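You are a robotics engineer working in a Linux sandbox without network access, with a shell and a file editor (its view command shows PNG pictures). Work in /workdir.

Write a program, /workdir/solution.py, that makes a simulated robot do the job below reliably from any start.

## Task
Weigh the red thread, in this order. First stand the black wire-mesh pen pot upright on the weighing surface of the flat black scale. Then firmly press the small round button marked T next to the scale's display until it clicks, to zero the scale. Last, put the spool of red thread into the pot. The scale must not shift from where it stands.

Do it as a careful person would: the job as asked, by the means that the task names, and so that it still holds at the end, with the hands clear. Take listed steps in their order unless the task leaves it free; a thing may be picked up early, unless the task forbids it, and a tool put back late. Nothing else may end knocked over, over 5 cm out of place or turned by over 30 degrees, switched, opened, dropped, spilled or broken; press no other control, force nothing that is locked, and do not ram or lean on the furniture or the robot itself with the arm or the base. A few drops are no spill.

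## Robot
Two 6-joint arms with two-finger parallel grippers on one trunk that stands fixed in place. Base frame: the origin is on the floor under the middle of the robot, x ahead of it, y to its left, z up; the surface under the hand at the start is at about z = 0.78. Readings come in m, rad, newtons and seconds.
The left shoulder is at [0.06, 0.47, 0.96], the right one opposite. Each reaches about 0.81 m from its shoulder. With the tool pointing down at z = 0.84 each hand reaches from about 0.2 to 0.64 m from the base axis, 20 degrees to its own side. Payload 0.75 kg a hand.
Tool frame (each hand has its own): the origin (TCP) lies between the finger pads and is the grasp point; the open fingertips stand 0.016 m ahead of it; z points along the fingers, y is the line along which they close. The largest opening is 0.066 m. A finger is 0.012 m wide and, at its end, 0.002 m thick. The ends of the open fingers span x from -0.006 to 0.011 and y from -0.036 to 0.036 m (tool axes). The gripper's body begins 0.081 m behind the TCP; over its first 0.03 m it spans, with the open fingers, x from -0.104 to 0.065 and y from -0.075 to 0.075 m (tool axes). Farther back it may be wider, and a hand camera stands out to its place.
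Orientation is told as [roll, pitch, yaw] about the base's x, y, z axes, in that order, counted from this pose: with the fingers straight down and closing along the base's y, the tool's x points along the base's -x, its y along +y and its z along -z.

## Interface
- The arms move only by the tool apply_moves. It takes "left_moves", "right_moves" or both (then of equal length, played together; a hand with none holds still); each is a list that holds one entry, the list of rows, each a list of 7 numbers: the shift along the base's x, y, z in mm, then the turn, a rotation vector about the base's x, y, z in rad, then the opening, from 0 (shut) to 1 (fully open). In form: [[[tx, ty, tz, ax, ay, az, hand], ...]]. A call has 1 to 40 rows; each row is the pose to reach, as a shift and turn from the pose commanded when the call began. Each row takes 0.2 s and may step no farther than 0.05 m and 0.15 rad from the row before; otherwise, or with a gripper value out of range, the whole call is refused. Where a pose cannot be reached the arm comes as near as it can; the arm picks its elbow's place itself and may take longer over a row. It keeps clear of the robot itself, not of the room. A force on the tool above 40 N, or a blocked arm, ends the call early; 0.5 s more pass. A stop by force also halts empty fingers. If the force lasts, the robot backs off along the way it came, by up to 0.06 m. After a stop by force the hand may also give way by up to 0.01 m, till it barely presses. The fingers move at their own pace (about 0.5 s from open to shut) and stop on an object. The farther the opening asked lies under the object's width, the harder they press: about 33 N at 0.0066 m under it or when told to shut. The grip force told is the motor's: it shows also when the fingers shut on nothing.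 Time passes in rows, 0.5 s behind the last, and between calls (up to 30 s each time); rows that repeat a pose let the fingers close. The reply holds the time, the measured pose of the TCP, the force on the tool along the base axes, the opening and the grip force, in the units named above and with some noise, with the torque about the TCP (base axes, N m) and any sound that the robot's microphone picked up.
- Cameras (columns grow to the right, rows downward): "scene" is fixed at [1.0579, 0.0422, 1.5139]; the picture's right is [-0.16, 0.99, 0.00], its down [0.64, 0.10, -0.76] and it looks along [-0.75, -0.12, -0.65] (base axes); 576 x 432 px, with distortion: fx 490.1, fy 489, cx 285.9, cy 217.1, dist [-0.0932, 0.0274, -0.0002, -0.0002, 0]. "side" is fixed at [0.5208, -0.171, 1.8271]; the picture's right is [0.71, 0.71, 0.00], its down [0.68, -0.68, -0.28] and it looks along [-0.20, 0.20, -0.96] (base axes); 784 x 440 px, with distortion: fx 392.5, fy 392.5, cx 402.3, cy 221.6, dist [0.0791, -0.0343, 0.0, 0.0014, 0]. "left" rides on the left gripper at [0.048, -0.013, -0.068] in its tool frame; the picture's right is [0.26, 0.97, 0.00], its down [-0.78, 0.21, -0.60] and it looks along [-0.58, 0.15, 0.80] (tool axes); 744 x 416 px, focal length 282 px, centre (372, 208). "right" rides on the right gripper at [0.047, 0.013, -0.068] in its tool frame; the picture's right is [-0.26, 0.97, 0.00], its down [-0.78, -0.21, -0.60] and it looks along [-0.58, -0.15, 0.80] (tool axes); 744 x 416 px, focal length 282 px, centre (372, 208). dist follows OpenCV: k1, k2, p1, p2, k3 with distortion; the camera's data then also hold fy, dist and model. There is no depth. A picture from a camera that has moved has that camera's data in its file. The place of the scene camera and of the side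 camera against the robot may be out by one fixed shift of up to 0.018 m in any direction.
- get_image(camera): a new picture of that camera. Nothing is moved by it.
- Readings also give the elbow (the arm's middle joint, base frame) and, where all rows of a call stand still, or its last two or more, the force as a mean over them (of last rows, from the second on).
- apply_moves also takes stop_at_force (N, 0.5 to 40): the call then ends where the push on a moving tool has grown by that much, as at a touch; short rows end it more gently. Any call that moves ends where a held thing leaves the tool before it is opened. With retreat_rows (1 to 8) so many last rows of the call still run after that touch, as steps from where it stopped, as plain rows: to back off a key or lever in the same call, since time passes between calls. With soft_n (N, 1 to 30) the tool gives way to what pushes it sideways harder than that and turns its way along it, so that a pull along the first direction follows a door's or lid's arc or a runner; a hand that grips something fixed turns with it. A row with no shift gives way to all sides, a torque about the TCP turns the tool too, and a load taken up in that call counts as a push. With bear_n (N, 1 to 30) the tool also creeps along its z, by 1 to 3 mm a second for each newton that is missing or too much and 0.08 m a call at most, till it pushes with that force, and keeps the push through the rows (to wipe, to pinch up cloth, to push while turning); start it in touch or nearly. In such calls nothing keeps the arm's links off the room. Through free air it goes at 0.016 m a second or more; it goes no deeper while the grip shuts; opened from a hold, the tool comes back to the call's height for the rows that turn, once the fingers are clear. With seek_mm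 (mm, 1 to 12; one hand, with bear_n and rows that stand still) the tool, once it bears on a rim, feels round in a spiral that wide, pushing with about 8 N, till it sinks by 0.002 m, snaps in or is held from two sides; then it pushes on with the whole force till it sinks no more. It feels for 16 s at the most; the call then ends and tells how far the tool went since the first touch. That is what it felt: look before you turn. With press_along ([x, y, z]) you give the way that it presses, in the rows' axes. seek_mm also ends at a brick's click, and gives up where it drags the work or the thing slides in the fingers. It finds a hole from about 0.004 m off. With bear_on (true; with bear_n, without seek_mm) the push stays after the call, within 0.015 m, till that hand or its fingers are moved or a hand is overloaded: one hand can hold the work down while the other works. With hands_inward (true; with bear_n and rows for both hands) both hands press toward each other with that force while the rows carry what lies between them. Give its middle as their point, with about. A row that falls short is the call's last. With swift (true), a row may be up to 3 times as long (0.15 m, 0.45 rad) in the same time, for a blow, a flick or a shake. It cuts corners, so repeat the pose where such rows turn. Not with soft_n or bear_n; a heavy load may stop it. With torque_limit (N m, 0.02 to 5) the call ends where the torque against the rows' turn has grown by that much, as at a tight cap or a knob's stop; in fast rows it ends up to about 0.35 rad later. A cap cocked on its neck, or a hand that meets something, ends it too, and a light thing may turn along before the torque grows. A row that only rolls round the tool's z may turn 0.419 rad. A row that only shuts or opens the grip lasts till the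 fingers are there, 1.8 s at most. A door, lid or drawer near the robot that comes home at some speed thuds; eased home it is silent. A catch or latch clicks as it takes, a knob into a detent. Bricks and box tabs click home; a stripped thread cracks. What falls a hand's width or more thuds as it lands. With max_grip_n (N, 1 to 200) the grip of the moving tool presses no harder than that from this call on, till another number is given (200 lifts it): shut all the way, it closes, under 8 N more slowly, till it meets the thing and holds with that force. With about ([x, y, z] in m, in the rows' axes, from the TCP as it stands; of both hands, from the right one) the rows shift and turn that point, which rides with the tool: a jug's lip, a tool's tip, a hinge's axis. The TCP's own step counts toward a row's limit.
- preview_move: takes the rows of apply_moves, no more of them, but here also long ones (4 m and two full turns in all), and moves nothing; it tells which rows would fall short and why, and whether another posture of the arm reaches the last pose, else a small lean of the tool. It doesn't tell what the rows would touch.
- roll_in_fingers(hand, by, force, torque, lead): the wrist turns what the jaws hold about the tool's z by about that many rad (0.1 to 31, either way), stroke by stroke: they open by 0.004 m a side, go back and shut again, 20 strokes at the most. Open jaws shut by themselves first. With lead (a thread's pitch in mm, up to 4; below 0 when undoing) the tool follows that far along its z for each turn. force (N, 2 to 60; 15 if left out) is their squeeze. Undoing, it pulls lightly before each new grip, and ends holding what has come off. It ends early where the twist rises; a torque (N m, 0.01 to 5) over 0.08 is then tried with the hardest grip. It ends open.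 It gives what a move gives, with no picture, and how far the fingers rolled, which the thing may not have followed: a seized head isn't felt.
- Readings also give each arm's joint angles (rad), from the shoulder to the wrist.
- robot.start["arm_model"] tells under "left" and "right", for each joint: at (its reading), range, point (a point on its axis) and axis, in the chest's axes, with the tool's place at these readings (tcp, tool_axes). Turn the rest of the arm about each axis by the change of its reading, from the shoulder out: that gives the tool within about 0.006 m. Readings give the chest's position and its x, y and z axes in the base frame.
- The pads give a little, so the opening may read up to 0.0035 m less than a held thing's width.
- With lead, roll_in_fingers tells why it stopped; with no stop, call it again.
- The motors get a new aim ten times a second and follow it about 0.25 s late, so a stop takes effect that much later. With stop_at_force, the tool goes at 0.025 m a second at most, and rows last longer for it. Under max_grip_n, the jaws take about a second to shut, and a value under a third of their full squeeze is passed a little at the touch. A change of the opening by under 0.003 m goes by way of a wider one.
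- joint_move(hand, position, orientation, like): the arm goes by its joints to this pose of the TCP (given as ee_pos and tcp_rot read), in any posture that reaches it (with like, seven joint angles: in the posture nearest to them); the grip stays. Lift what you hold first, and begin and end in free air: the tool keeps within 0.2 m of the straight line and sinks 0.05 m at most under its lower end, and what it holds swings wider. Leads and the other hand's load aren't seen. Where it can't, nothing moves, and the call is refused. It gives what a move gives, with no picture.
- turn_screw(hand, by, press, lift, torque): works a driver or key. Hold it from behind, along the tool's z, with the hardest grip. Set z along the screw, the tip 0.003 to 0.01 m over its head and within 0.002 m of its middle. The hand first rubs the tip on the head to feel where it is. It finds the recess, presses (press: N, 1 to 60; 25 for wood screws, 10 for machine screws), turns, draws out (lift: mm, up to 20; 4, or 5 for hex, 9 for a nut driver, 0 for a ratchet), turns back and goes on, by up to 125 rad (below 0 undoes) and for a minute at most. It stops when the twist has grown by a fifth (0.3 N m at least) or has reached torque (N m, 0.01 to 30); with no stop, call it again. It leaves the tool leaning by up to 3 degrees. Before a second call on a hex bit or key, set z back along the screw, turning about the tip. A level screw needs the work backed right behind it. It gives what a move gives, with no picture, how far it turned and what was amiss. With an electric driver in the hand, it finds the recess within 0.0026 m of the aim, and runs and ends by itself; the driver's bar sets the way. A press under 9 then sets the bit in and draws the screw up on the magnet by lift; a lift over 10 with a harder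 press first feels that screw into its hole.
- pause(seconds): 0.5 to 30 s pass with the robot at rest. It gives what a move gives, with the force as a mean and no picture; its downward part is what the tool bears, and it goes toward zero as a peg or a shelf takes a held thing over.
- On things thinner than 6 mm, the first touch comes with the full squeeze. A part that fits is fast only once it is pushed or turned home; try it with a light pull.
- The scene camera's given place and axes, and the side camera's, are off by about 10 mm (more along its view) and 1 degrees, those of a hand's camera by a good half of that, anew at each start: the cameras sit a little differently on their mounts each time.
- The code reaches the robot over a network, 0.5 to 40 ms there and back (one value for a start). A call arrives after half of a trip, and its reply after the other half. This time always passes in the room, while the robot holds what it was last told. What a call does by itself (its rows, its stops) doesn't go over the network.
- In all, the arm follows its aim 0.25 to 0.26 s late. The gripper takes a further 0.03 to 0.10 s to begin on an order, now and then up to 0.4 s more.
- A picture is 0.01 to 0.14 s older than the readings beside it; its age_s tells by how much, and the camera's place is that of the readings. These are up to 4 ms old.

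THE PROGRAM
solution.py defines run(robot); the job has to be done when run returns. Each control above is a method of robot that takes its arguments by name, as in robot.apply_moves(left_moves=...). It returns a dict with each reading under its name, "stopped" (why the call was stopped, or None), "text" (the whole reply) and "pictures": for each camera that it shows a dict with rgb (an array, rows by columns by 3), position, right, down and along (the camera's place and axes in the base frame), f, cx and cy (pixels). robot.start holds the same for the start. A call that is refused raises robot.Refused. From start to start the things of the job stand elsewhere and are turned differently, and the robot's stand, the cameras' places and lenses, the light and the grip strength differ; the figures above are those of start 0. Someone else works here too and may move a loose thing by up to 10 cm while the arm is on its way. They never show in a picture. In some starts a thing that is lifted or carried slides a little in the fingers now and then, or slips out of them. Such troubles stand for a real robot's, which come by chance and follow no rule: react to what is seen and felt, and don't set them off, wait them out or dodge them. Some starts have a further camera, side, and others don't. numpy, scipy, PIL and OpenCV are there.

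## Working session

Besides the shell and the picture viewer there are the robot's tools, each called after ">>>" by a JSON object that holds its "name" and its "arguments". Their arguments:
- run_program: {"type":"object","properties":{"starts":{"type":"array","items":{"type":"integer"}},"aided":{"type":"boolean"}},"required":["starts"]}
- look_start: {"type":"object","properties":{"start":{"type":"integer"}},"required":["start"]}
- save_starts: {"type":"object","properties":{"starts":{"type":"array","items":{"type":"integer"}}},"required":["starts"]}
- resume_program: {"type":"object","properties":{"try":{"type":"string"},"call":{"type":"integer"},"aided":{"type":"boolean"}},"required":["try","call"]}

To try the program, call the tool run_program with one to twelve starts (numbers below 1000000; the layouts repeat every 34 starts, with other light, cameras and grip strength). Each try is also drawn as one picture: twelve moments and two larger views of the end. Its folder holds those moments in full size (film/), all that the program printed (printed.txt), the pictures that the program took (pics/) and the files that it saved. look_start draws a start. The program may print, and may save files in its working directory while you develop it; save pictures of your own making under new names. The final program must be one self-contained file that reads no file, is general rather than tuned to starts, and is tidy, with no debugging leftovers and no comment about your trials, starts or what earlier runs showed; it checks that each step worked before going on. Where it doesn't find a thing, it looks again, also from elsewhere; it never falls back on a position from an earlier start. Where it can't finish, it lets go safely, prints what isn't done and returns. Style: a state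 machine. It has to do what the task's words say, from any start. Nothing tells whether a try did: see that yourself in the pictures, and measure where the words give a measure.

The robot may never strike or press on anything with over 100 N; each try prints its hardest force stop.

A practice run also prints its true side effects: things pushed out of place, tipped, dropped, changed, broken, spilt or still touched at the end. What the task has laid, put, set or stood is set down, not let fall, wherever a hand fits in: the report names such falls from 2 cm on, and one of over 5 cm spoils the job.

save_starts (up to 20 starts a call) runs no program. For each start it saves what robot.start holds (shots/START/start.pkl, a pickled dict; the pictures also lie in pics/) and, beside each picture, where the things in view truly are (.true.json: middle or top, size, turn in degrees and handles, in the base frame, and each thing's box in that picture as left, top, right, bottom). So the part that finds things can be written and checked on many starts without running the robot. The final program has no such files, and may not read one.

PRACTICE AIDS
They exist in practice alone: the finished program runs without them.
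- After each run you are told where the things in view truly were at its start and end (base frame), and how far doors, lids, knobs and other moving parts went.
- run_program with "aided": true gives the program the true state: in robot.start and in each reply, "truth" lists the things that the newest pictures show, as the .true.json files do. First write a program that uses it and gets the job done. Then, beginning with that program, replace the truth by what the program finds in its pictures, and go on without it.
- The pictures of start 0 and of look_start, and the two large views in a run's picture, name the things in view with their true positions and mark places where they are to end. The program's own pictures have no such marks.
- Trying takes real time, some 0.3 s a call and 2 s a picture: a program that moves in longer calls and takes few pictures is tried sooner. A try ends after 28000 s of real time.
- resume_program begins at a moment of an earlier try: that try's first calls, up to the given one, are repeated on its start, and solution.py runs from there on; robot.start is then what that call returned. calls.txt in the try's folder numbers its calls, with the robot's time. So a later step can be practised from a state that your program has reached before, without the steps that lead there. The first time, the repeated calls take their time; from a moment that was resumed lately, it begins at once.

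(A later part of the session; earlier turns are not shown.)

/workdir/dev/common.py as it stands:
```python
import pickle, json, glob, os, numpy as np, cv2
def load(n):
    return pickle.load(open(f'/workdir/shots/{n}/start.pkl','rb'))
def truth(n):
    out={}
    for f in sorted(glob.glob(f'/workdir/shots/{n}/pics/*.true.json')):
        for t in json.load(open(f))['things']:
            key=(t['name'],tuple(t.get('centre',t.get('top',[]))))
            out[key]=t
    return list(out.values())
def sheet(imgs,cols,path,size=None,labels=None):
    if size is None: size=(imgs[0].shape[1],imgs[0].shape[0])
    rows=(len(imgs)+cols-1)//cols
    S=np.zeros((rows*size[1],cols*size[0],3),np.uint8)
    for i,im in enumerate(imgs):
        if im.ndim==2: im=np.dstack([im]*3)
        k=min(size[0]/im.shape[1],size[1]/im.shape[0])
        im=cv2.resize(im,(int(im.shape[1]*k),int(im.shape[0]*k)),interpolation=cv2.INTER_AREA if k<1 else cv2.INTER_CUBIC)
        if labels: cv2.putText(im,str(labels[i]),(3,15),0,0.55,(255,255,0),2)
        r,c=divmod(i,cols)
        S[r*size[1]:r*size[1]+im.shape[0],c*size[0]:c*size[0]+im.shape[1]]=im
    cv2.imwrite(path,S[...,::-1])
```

View /workdir/view/sc0.png

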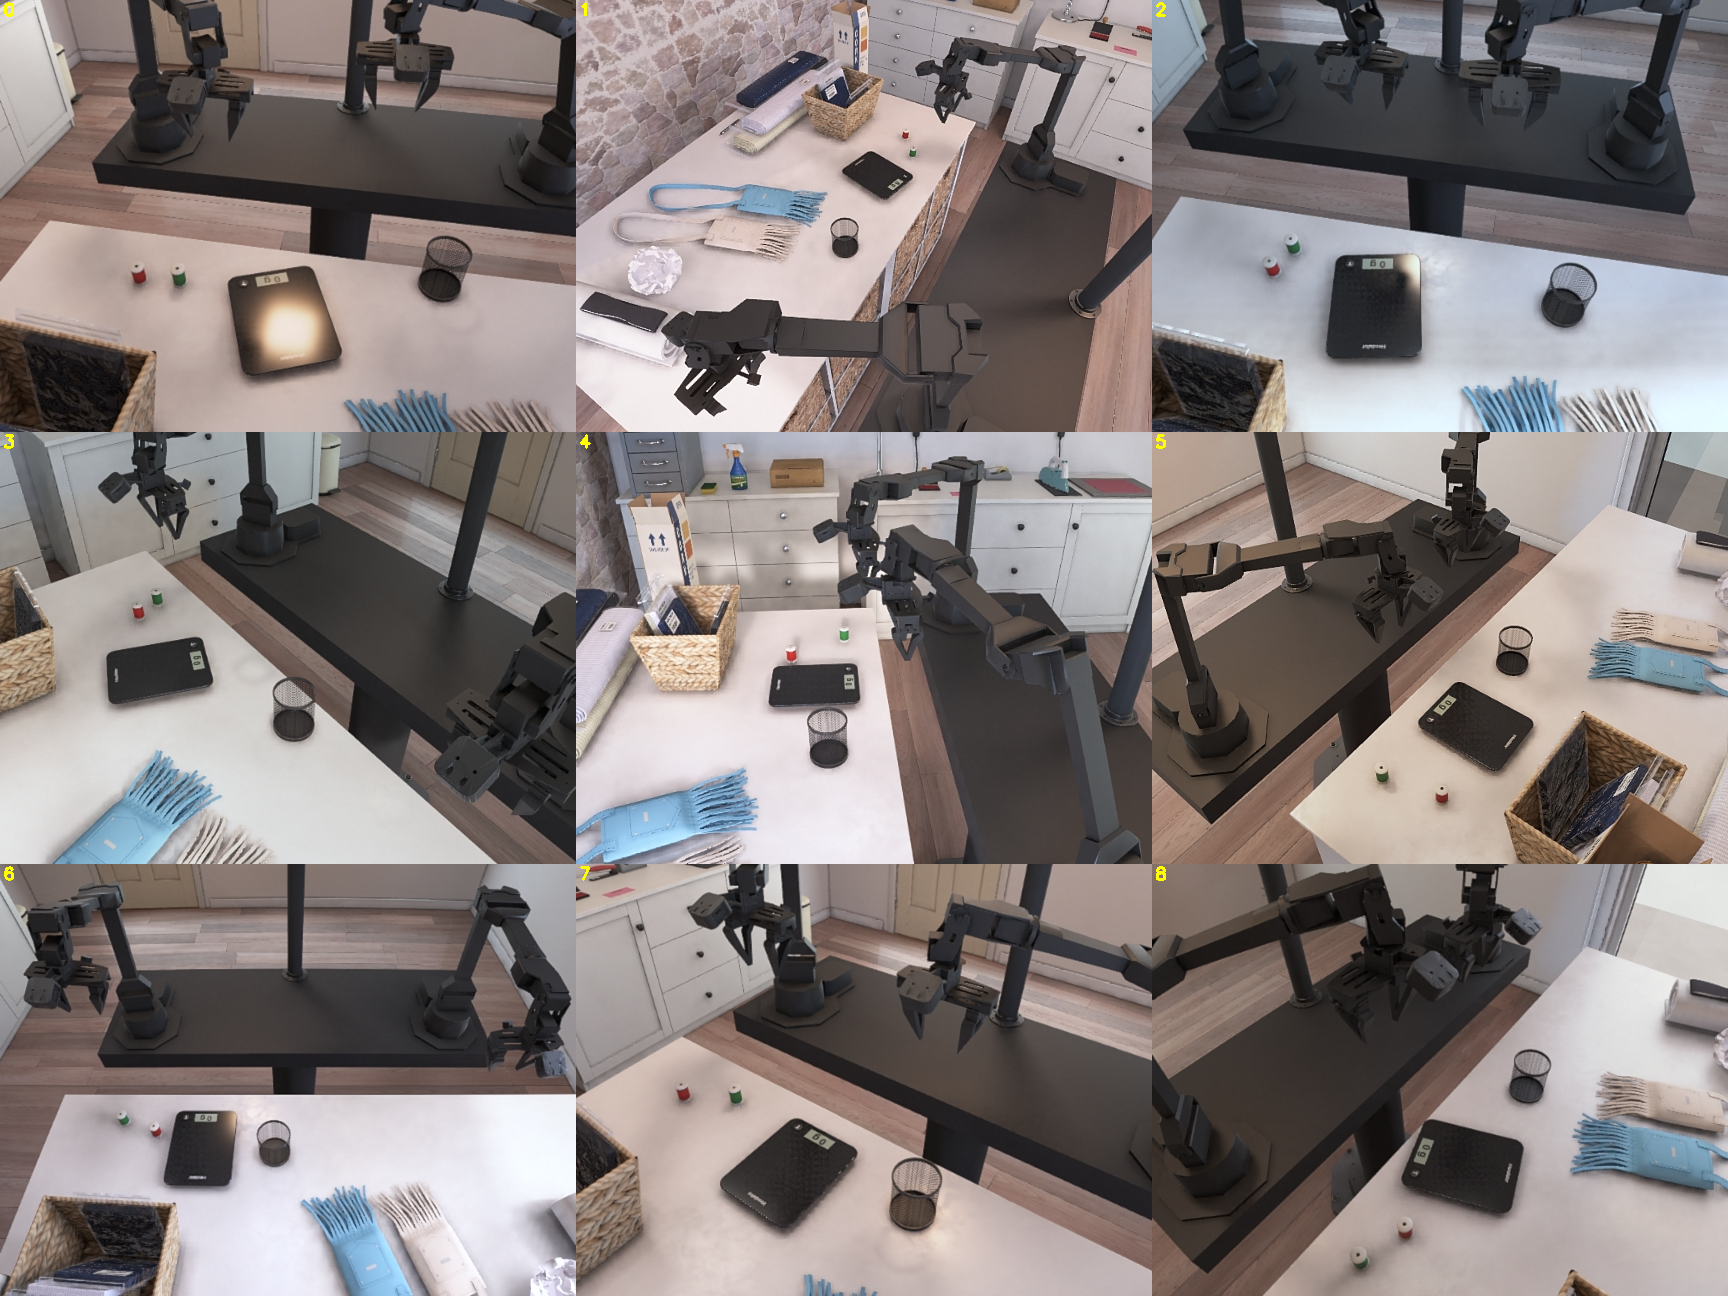

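View /workdir/view/sc1.png

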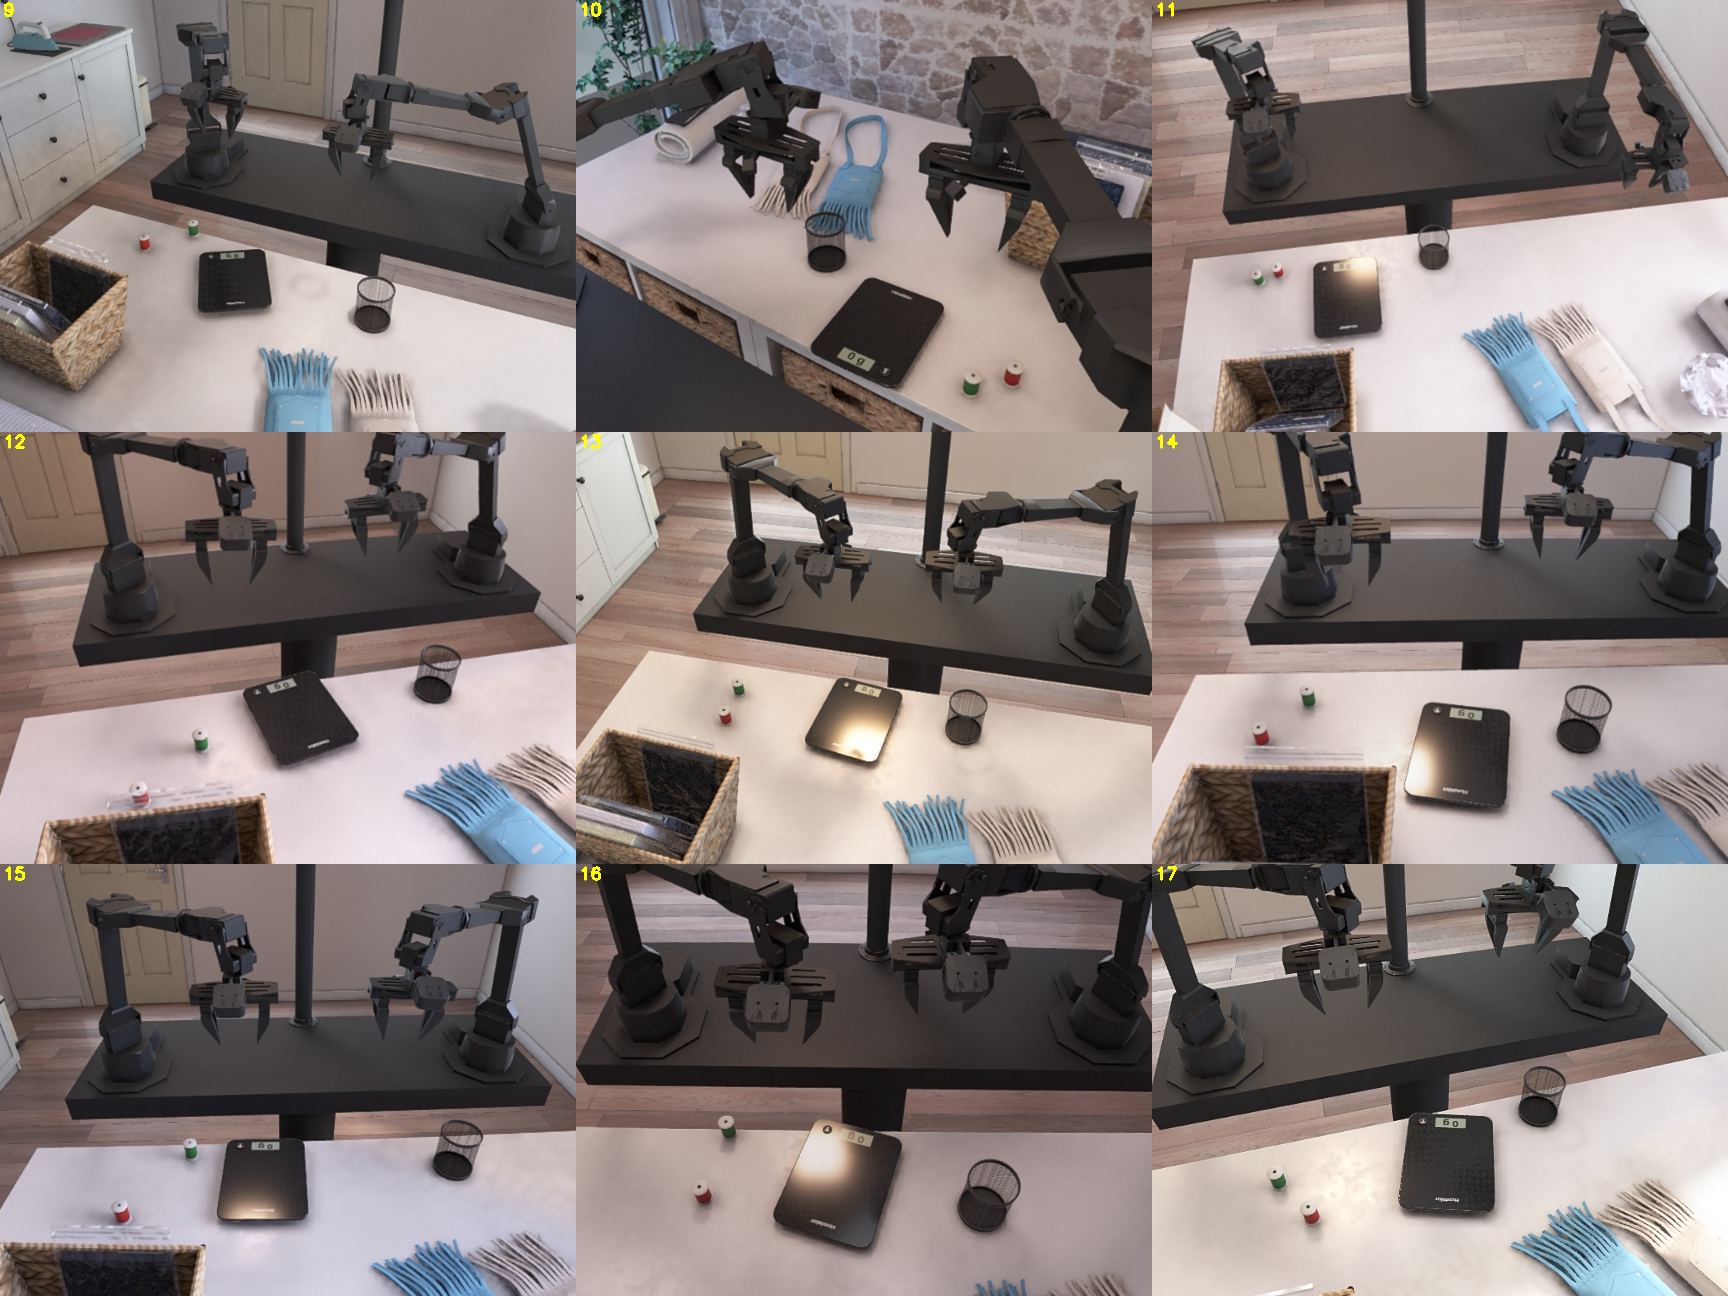

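View /workdir/view/sc2.png

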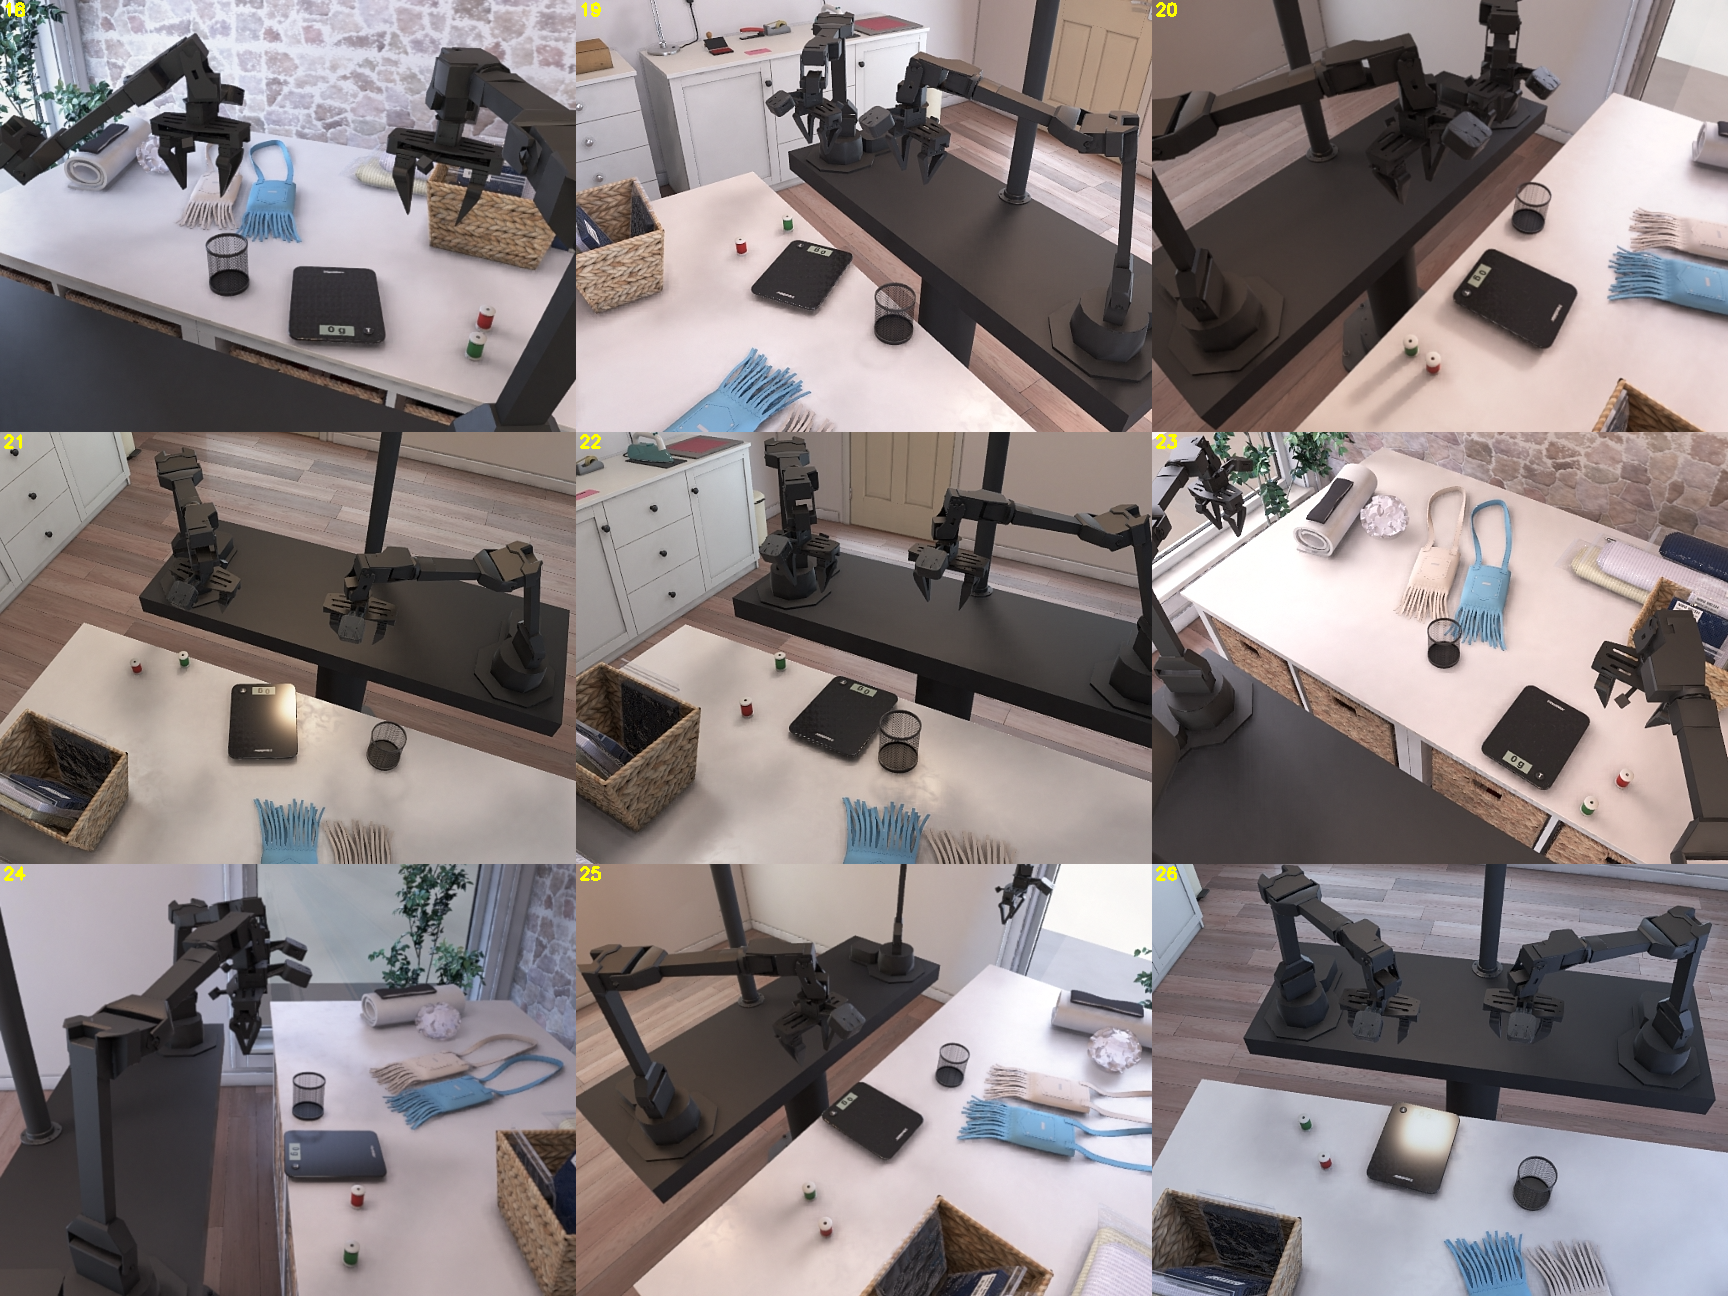

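```bash
cd /workdir/dev; python3 -c "
from common import *
ns=range(0,12)
sheet([load(n)['pictures']['right']['rgb'] for n in ns],3,f'../view/r.png',(620,347),list(ns))
sheet([load(n)['pictures']['left']['rgb'] for n in ns],3,f'../view/l.png',(620,347),list(ns))
sheet([load(n)['pictures']['side']['rgb'] for n in ns],3,f'../view/s.png',(620,347),list(ns))
for n in range(12):
    p=load(n)['pictures']
    print([(k,p[k]['rgb'].shape,p[k]['f'],p[k]['cx'],p[k]['cy']) for k in p],p['side']['position'])
"
```

```text
[('scene', (432, 576, 3), 490.1, 285.9, 217.1), ('right', (416, 744, 3), 281.6, 372.0, 208.0), ('left', (416, 744, 3), 281.6, 372.0, 208.0), ('side', (440, 784, 3), 392.5, 402.3, 221.6)] [ 0.5208 -0.171   1.8271]
[('scene', (432, 576, 3), 372.2, 285.9, 217.1), ('right', (416, 744, 3), 281.6, 372.0, 208.0), ('left', (416, 744, 3), 281.6, 372.0, 208.0), ('side', (440, 784, 3), 547.5, 402.3, 221.6)] [ 0.8051 -0.0804  1.9433]
[('scene', (432, 576, 3), 483.7, 285.9, 217.1), ('right', (416, 744, 3), 281.6, 372.0, 208.0), ('left', (416, 744, 3), 281.6, 372.0, 208.0), ('side', (440, 784, 3), 586.6, 402.3, 221.6)] [0.4855 0.2572 2.1195]
[('scene', (432, 576, 3), 528.0, 285.9, 217.1), ('right', (416, 744, 3), 281.6, 372.0, 208.0), ('left', (416, 744, 3), 281.6, 372.0, 208.0), ('side', (440, 784, 3), 586.6, 402.3, 221.6)] [0.4603 0.0814 1.9161]
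[('scene', (432, 576, 3), 528.8, 285.9, 217.1), ('right', (416, 744, 3), 281.6, 372.0, 208.0), ('left', (416, 744, 3), 281.6, 372.0, 208.0), ('side', (440, 784, 3), 586.6, 402.3, 221.6)] [0.3266 0.0257 2.109 ]
[('scene', (432, 576, 3), 528.8, 285.9, 217.1), ('right', (416, 744, 3), 281.6, 372.0, 208.0), ('left', (416, 744, 3), 281.6, 372.0, 208.0), ('side', (440, 784, 3), 586.6, 402.3, 221.6)] [0.4855 0.1618 1.7225]
[('scene', (432, 576, 3), 388.6, 285.9, 217.1), ('right', (416, 744, 3), 281.6, 372.0, 208.0), ('left', (416, 744, 3), 281.6, 372.0, 208.0), ('side', (440, 784, 3), 540.6, 402.3, 221.6)] [0.176  0.2177 1.8621]
[('scene', (432, 576, 3), 474.1, 285.9, 217.1), ('right', (416, 744, 3), 281.6, 372.0, 208.0), ('left', (416, 744, 3), 281.6, 372.0, 208.0), ('side', (440, 784, 3), 586.6, 402.3, 221.6)] [ 0.6447 -0.2879  2.137 ]
[('scene', (432, 576, 3), 414.2, 285.9, 217.1), ('right', (416, 744, 3), 281.6, 372.0, 208.0), ('left', (416, 744, 3), 281.6, 372.0, 208.0), ('side', (440, 784, 3), 586.6, 402.3, 221.6)] [ 0.7152 -0.1557  2.0447]
[('scene', (432, 576, 3), 528.8, 285.9, 217.1), ('right', (416, 744, 3), 281.6, 372.0, 208.0), ('left', (416, 744, 3), 281.6, 372.0, 208.0), ('side', (440, 784, 3), 586.6, 402.3, 221.6)] [ 0.6838 -0.0709  1.7837]
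[('scene', (432, 576, 3), 519.2, 285.9, 217.1), ('right', (416, 744, 3), 281.6, 372.0, 208.0), ('left', (416, 744, 3), 281.6, 372.0, 208.0), ('side', (440, 784, 3), 586.6, 402.3, 221.6)] [ 0.4199 -0.141   2.1063]
[('scene', (432, 576, 3), 528.8, 285.9, 217.1), ('right', (416, 744, 3), 281.6, 372.0, 208.0), ('left', (416, 744, 3), 281.6, 372.0, 208.0), ('side', (440, 784, 3), 586.6, 402.3, 221.6)] [ 0.5201 -0.049   1.9027]
```

View /workdir/view/r.png

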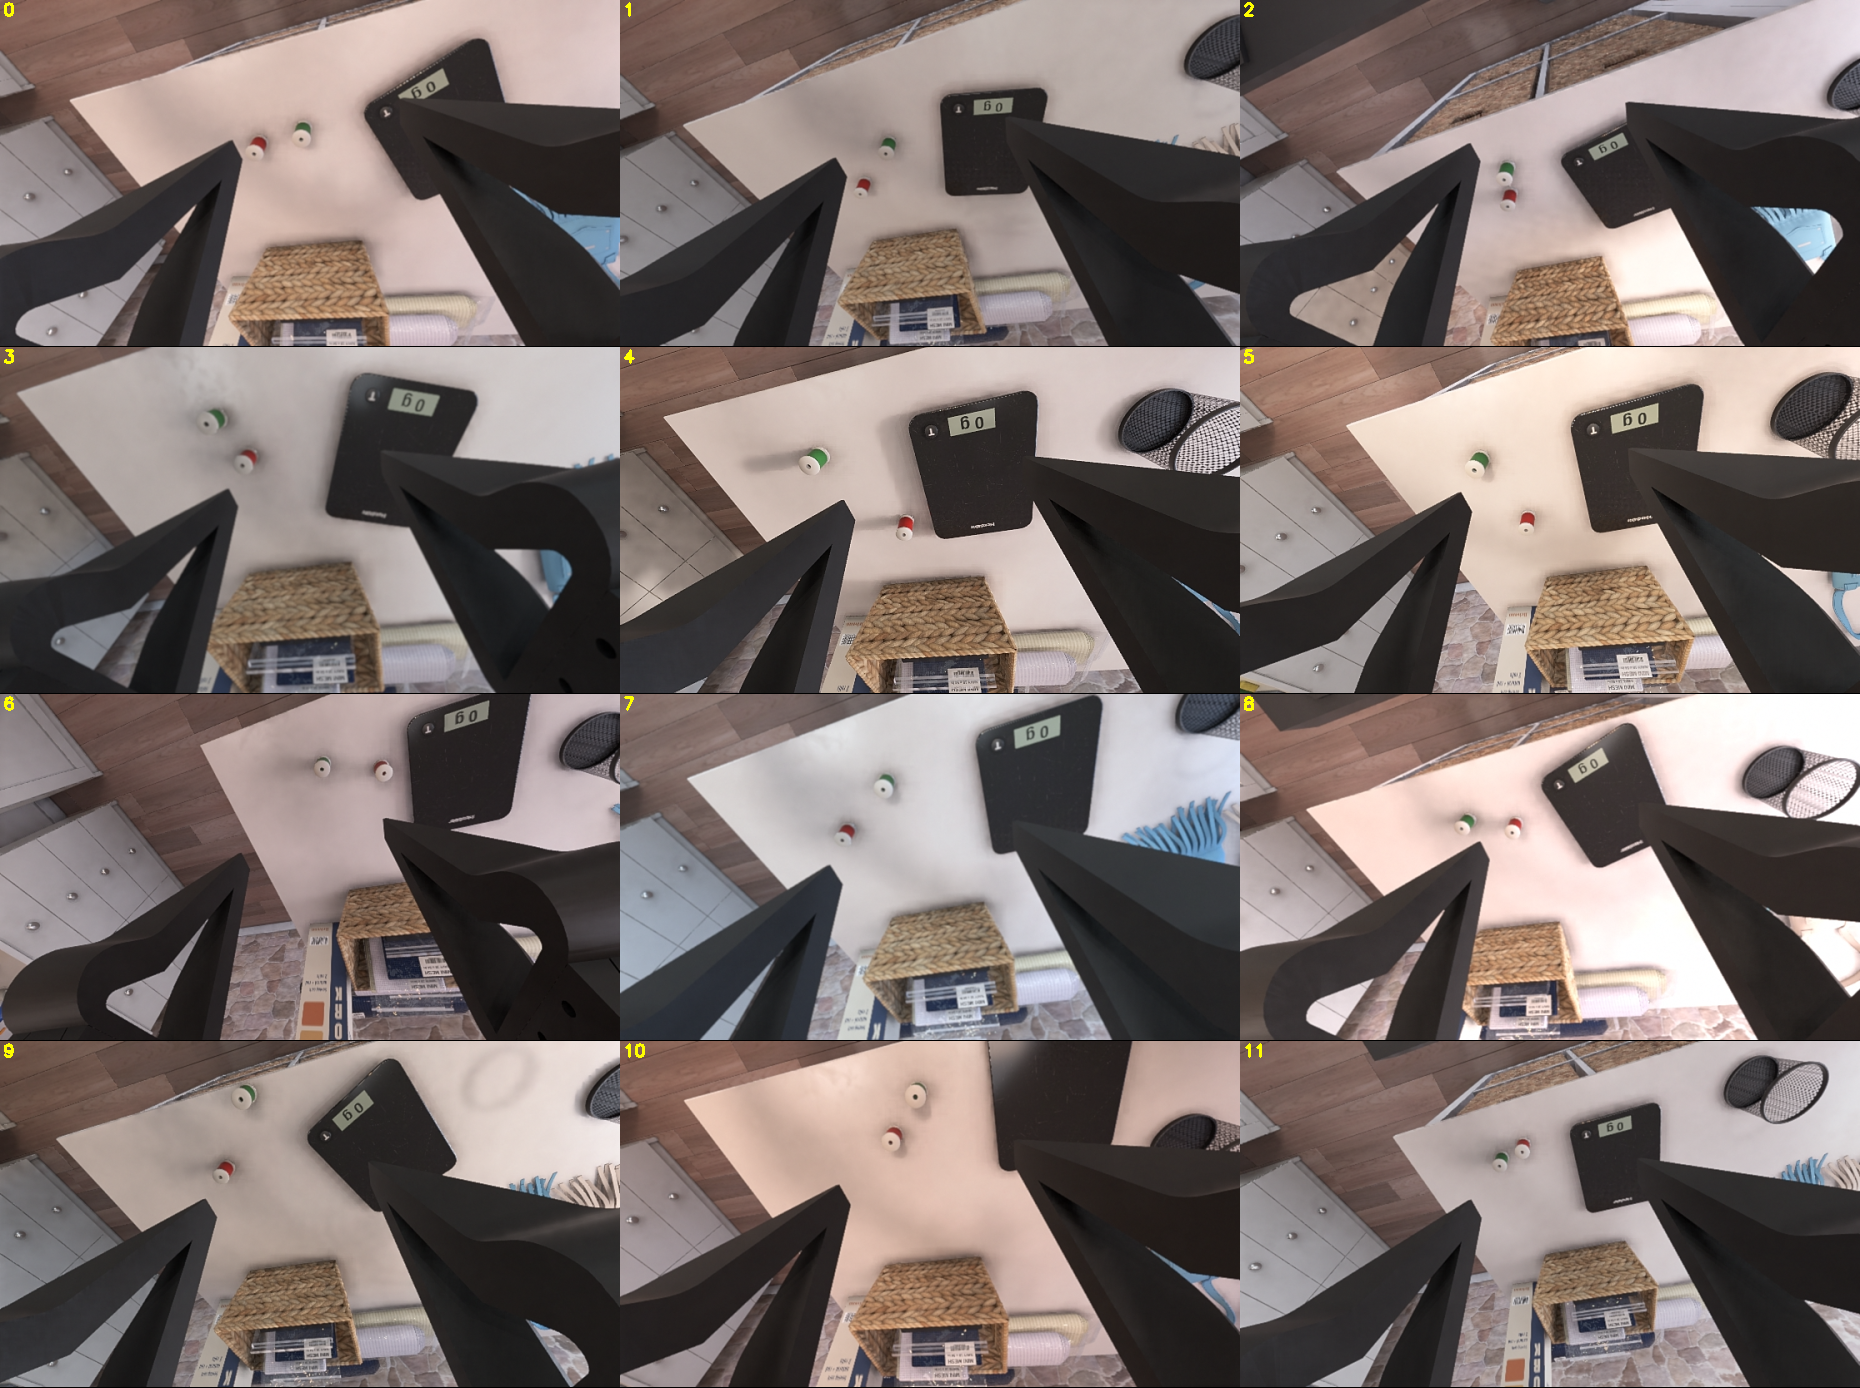

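View /workdir/view/s.png

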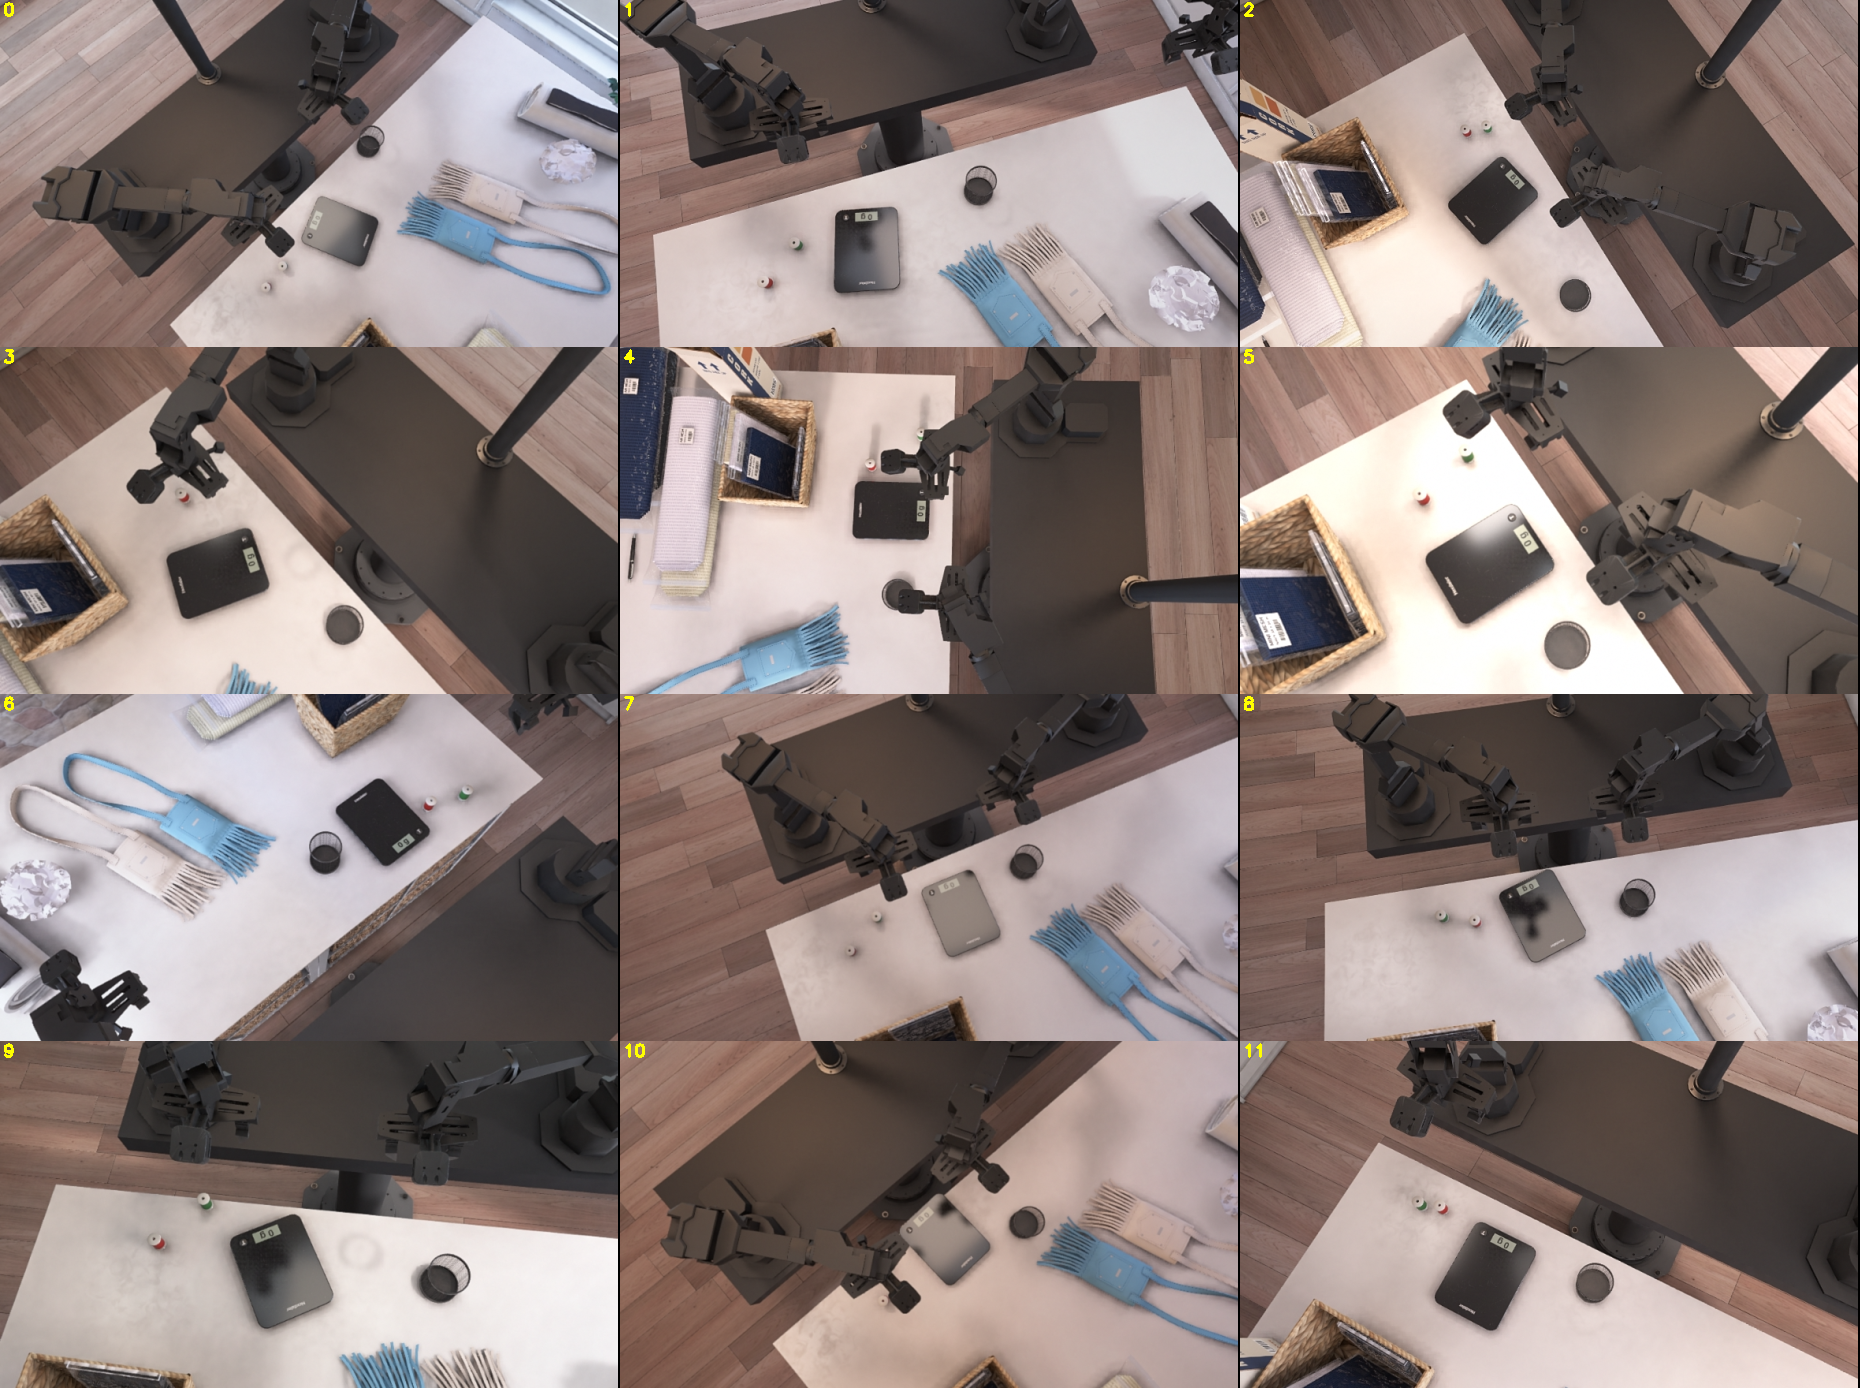

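```bash
cd /workdir/dev; cat >> common.py <<'E'
from scipy.spatial.transform import Rotation as Rot
R0=np.diag([-1.,1,-1])
def toolR(rpy): return Rot.from_euler('xyz',rpy).as_matrix()@R0
def camR(p): return np.array([p['right'],p['down'],p['along']]).T
def proj(p,X):
    X=np.atleast_2d(X); q=(X-p['position'])@camR(p)
    x=q[:,0]/q[:,2]; y=q[:,1]/q[:,2]
    if 'dist' in p:
        k1,k2,p1,p2,k3=p['dist']; r2=x*x+y*y; k=1+k1*r2+k2*r2**2+k3*r2**3
        x,y=x*k+2*p1*x*y+p2*(r2+2*x*x), y*k+p1*(r2+2*y*y)+2*p2*x*y
    return np.c_[p['f']*x+p['cx'],p.get('fy',p['f'])*y+p['cy']]
np.set_printoptions(precision=4,suppress=True,linewidth=180)
E
python3 -c "
from common import *
ims=[]
for n in range(16):
  s=load(n)
  for h in ['left','right']:
    p=s['pictures'][h]; R=toolR(s[h+'_tcp_rot']); t=np.array(s[h+'_ee_pos'])
    if n<12: print(n,h,R.T@(p['position']-t),(R.T@camR(p)).T.ravel().round(2), s[h+'_tcp_rot'])
    if h=='right':
      im=cv2.resize(p['rgb'],None,fx=2,fy=2,interpolation=cv2.INTER_CUBIC)
      im=(255*(im/255.)**0.6).astype(np.uint8)
      for y in (-.033,.033):
        for x in (-.006,.006):
          u=proj(p,t+R@np.array([x,y,.016]))[0]*2
          cv2.circle(im,(int(u[0]),int(u[1])),3,(0,255,0),-1)
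      ims.append(im[160:560,400:1200])
sheet(ims[:12],3,'../view/a.png',(600,300),list(range(12)))
"
```

```text
0 left [ 0.0467 -0.0134 -0.0681] [ 0.26  0.97 -0.   -0.78  0.21 -0.6  -0.58  0.15  0.8 ] [0.01, 0.007, -0.002]
0 right [ 0.0475  0.0137 -0.0683] [-0.26  0.97 -0.   -0.78 -0.21 -0.6  -0.58 -0.15  0.8 ] [-0.007, 0.009, 0.0]
1 left [ 0.0466 -0.0135 -0.0681] [ 0.26  0.97 -0.   -0.78  0.21 -0.6  -0.58  0.15  0.8 ] [-0.014, 0.031, 0.0]
1 right [ 0.0475  0.0131 -0.0684] [-0.26  0.97 -0.   -0.77 -0.21 -0.6  -0.58 -0.15  0.8 ] [-0.007, 0.007, 0.0]
2 left [ 0.0472 -0.0122 -0.0682] [ 0.26  0.97 -0.   -0.78  0.21 -0.6  -0.58  0.15  0.8 ] [0.01, 0.007, -0.002]
2 right [ 0.0482  0.0127 -0.068 ] [-0.26  0.97 -0.   -0.78 -0.21 -0.6  -0.58 -0.15  0.8 ] [-0.012, 0.005, 0.002]
3 left [ 0.047  -0.0118 -0.0678] [ 0.26  0.97  0.   -0.77  0.21 -0.6  -0.58  0.15  0.8 ] [0.002, 0.009, -0.002]
3 right [ 0.0479  0.0125 -0.0682] [-0.26  0.97 -0.   -0.78 -0.21 -0.6  -0.58 -0.15  0.8 ] [-0.004, 0.009, 0.002]
4 left [ 0.047  -0.0121 -0.0679] [ 0.26  0.97  0.   -0.78  0.2  -0.6  -0.58  0.15  0.8 ] [0.013, 0.007, -0.002]
4 right [ 0.0482  0.0123 -0.0681] [-0.26  0.97  0.   -0.78 -0.21 -0.6  -0.58 -0.15  0.8 ] [-0.005, 0.007, 0.002]
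5 left [ 0.0485 -0.0129 -0.068 ] [ 0.26  0.97  0.   -0.77  0.21 -0.6  -0.58  0.15  0.8 ] [0.01, 0.007, -0.002]
5 right [ 0.0469  0.0125 -0.0685] [-0.26  0.97  0.   -0.78 -0.2  -0.6  -0.58 -0.15  0.8 ] [-0.007, 0.009, 0.002]
6 left [ 0.0478 -0.0138 -0.0679] [ 0.26  0.97  0.   -0.78  0.21 -0.6  -0.58  0.15  0.8 ] [0.002, 0.01, -0.003]
6 right [ 0.046   0.0129 -0.0671] [-0.26  0.97  0.   -0.78 -0.21 -0.6  -0.58 -0.15  0.8 ] [0.002, 0.009, 0.003]
7 left [ 0.048  -0.0118 -0.0681] [ 0.25  0.97  0.   -0.78  0.21 -0.6  -0.58  0.15  0.8 ] [0.01, 0.005, -0.004]
7 right [ 0.0476  0.012  -0.068 ] [-0.26  0.97  0.   -0.78 -0.21 -0.6  -0.58 -0.16  0.8 ] [-0.003, 0.007, 0.003]
8 left [ 0.0486 -0.0125 -0.0681] [ 0.26  0.97 -0.   -0.78  0.2  -0.6  -0.58  0.15  0.8 ] [0.012, 0.005, 0.0]
8 right [ 0.047   0.0123 -0.0682] [-0.26  0.97 -0.   -0.78 -0.21 -0.6  -0.58 -0.15  0.8 ] [-0.005, 0.005, 0.0]
9 left [ 0.0465 -0.0132 -0.0681] [ 0.26  0.97 -0.   -0.78  0.21 -0.6  -0.58  0.15  0.8 ] [0.012, 0.007, 0.0]
9 right [ 0.0475  0.0131 -0.068 ] [-0.25  0.97  0.   -0.78 -0.2  -0.6  -0.58 -0.15  0.8 ] [-0.005, 0.005, 0.001]
10 left [ 0.0467 -0.0136 -0.068 ] [ 0.26  0.97 -0.   -0.78  0.21 -0.6  -0.58  0.15  0.8 ] [0.012, 0.007, -0.002]
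10 right [ 0.0475  0.0137 -0.0682] [-0.26  0.97 -0.   -0.78 -0.21 -0.6  -0.58 -0.15  0.8 ] [-0.007, 0.007, 0.002]
11 left [ 0.0469 -0.0124 -0.068 ] [ 0.26  0.97  0.   -0.78  0.2  -0.6  -0.58  0.15  0.8 ] [-0.002, 0.011, -0.001]
11 right [ 0.048   0.013  -0.0684] [-0.26  0.97  0.   -0.78 -0.21 -0.6  -0.58 -0.15  0.8 ] [-0.003, 0.005, 0.002]
```

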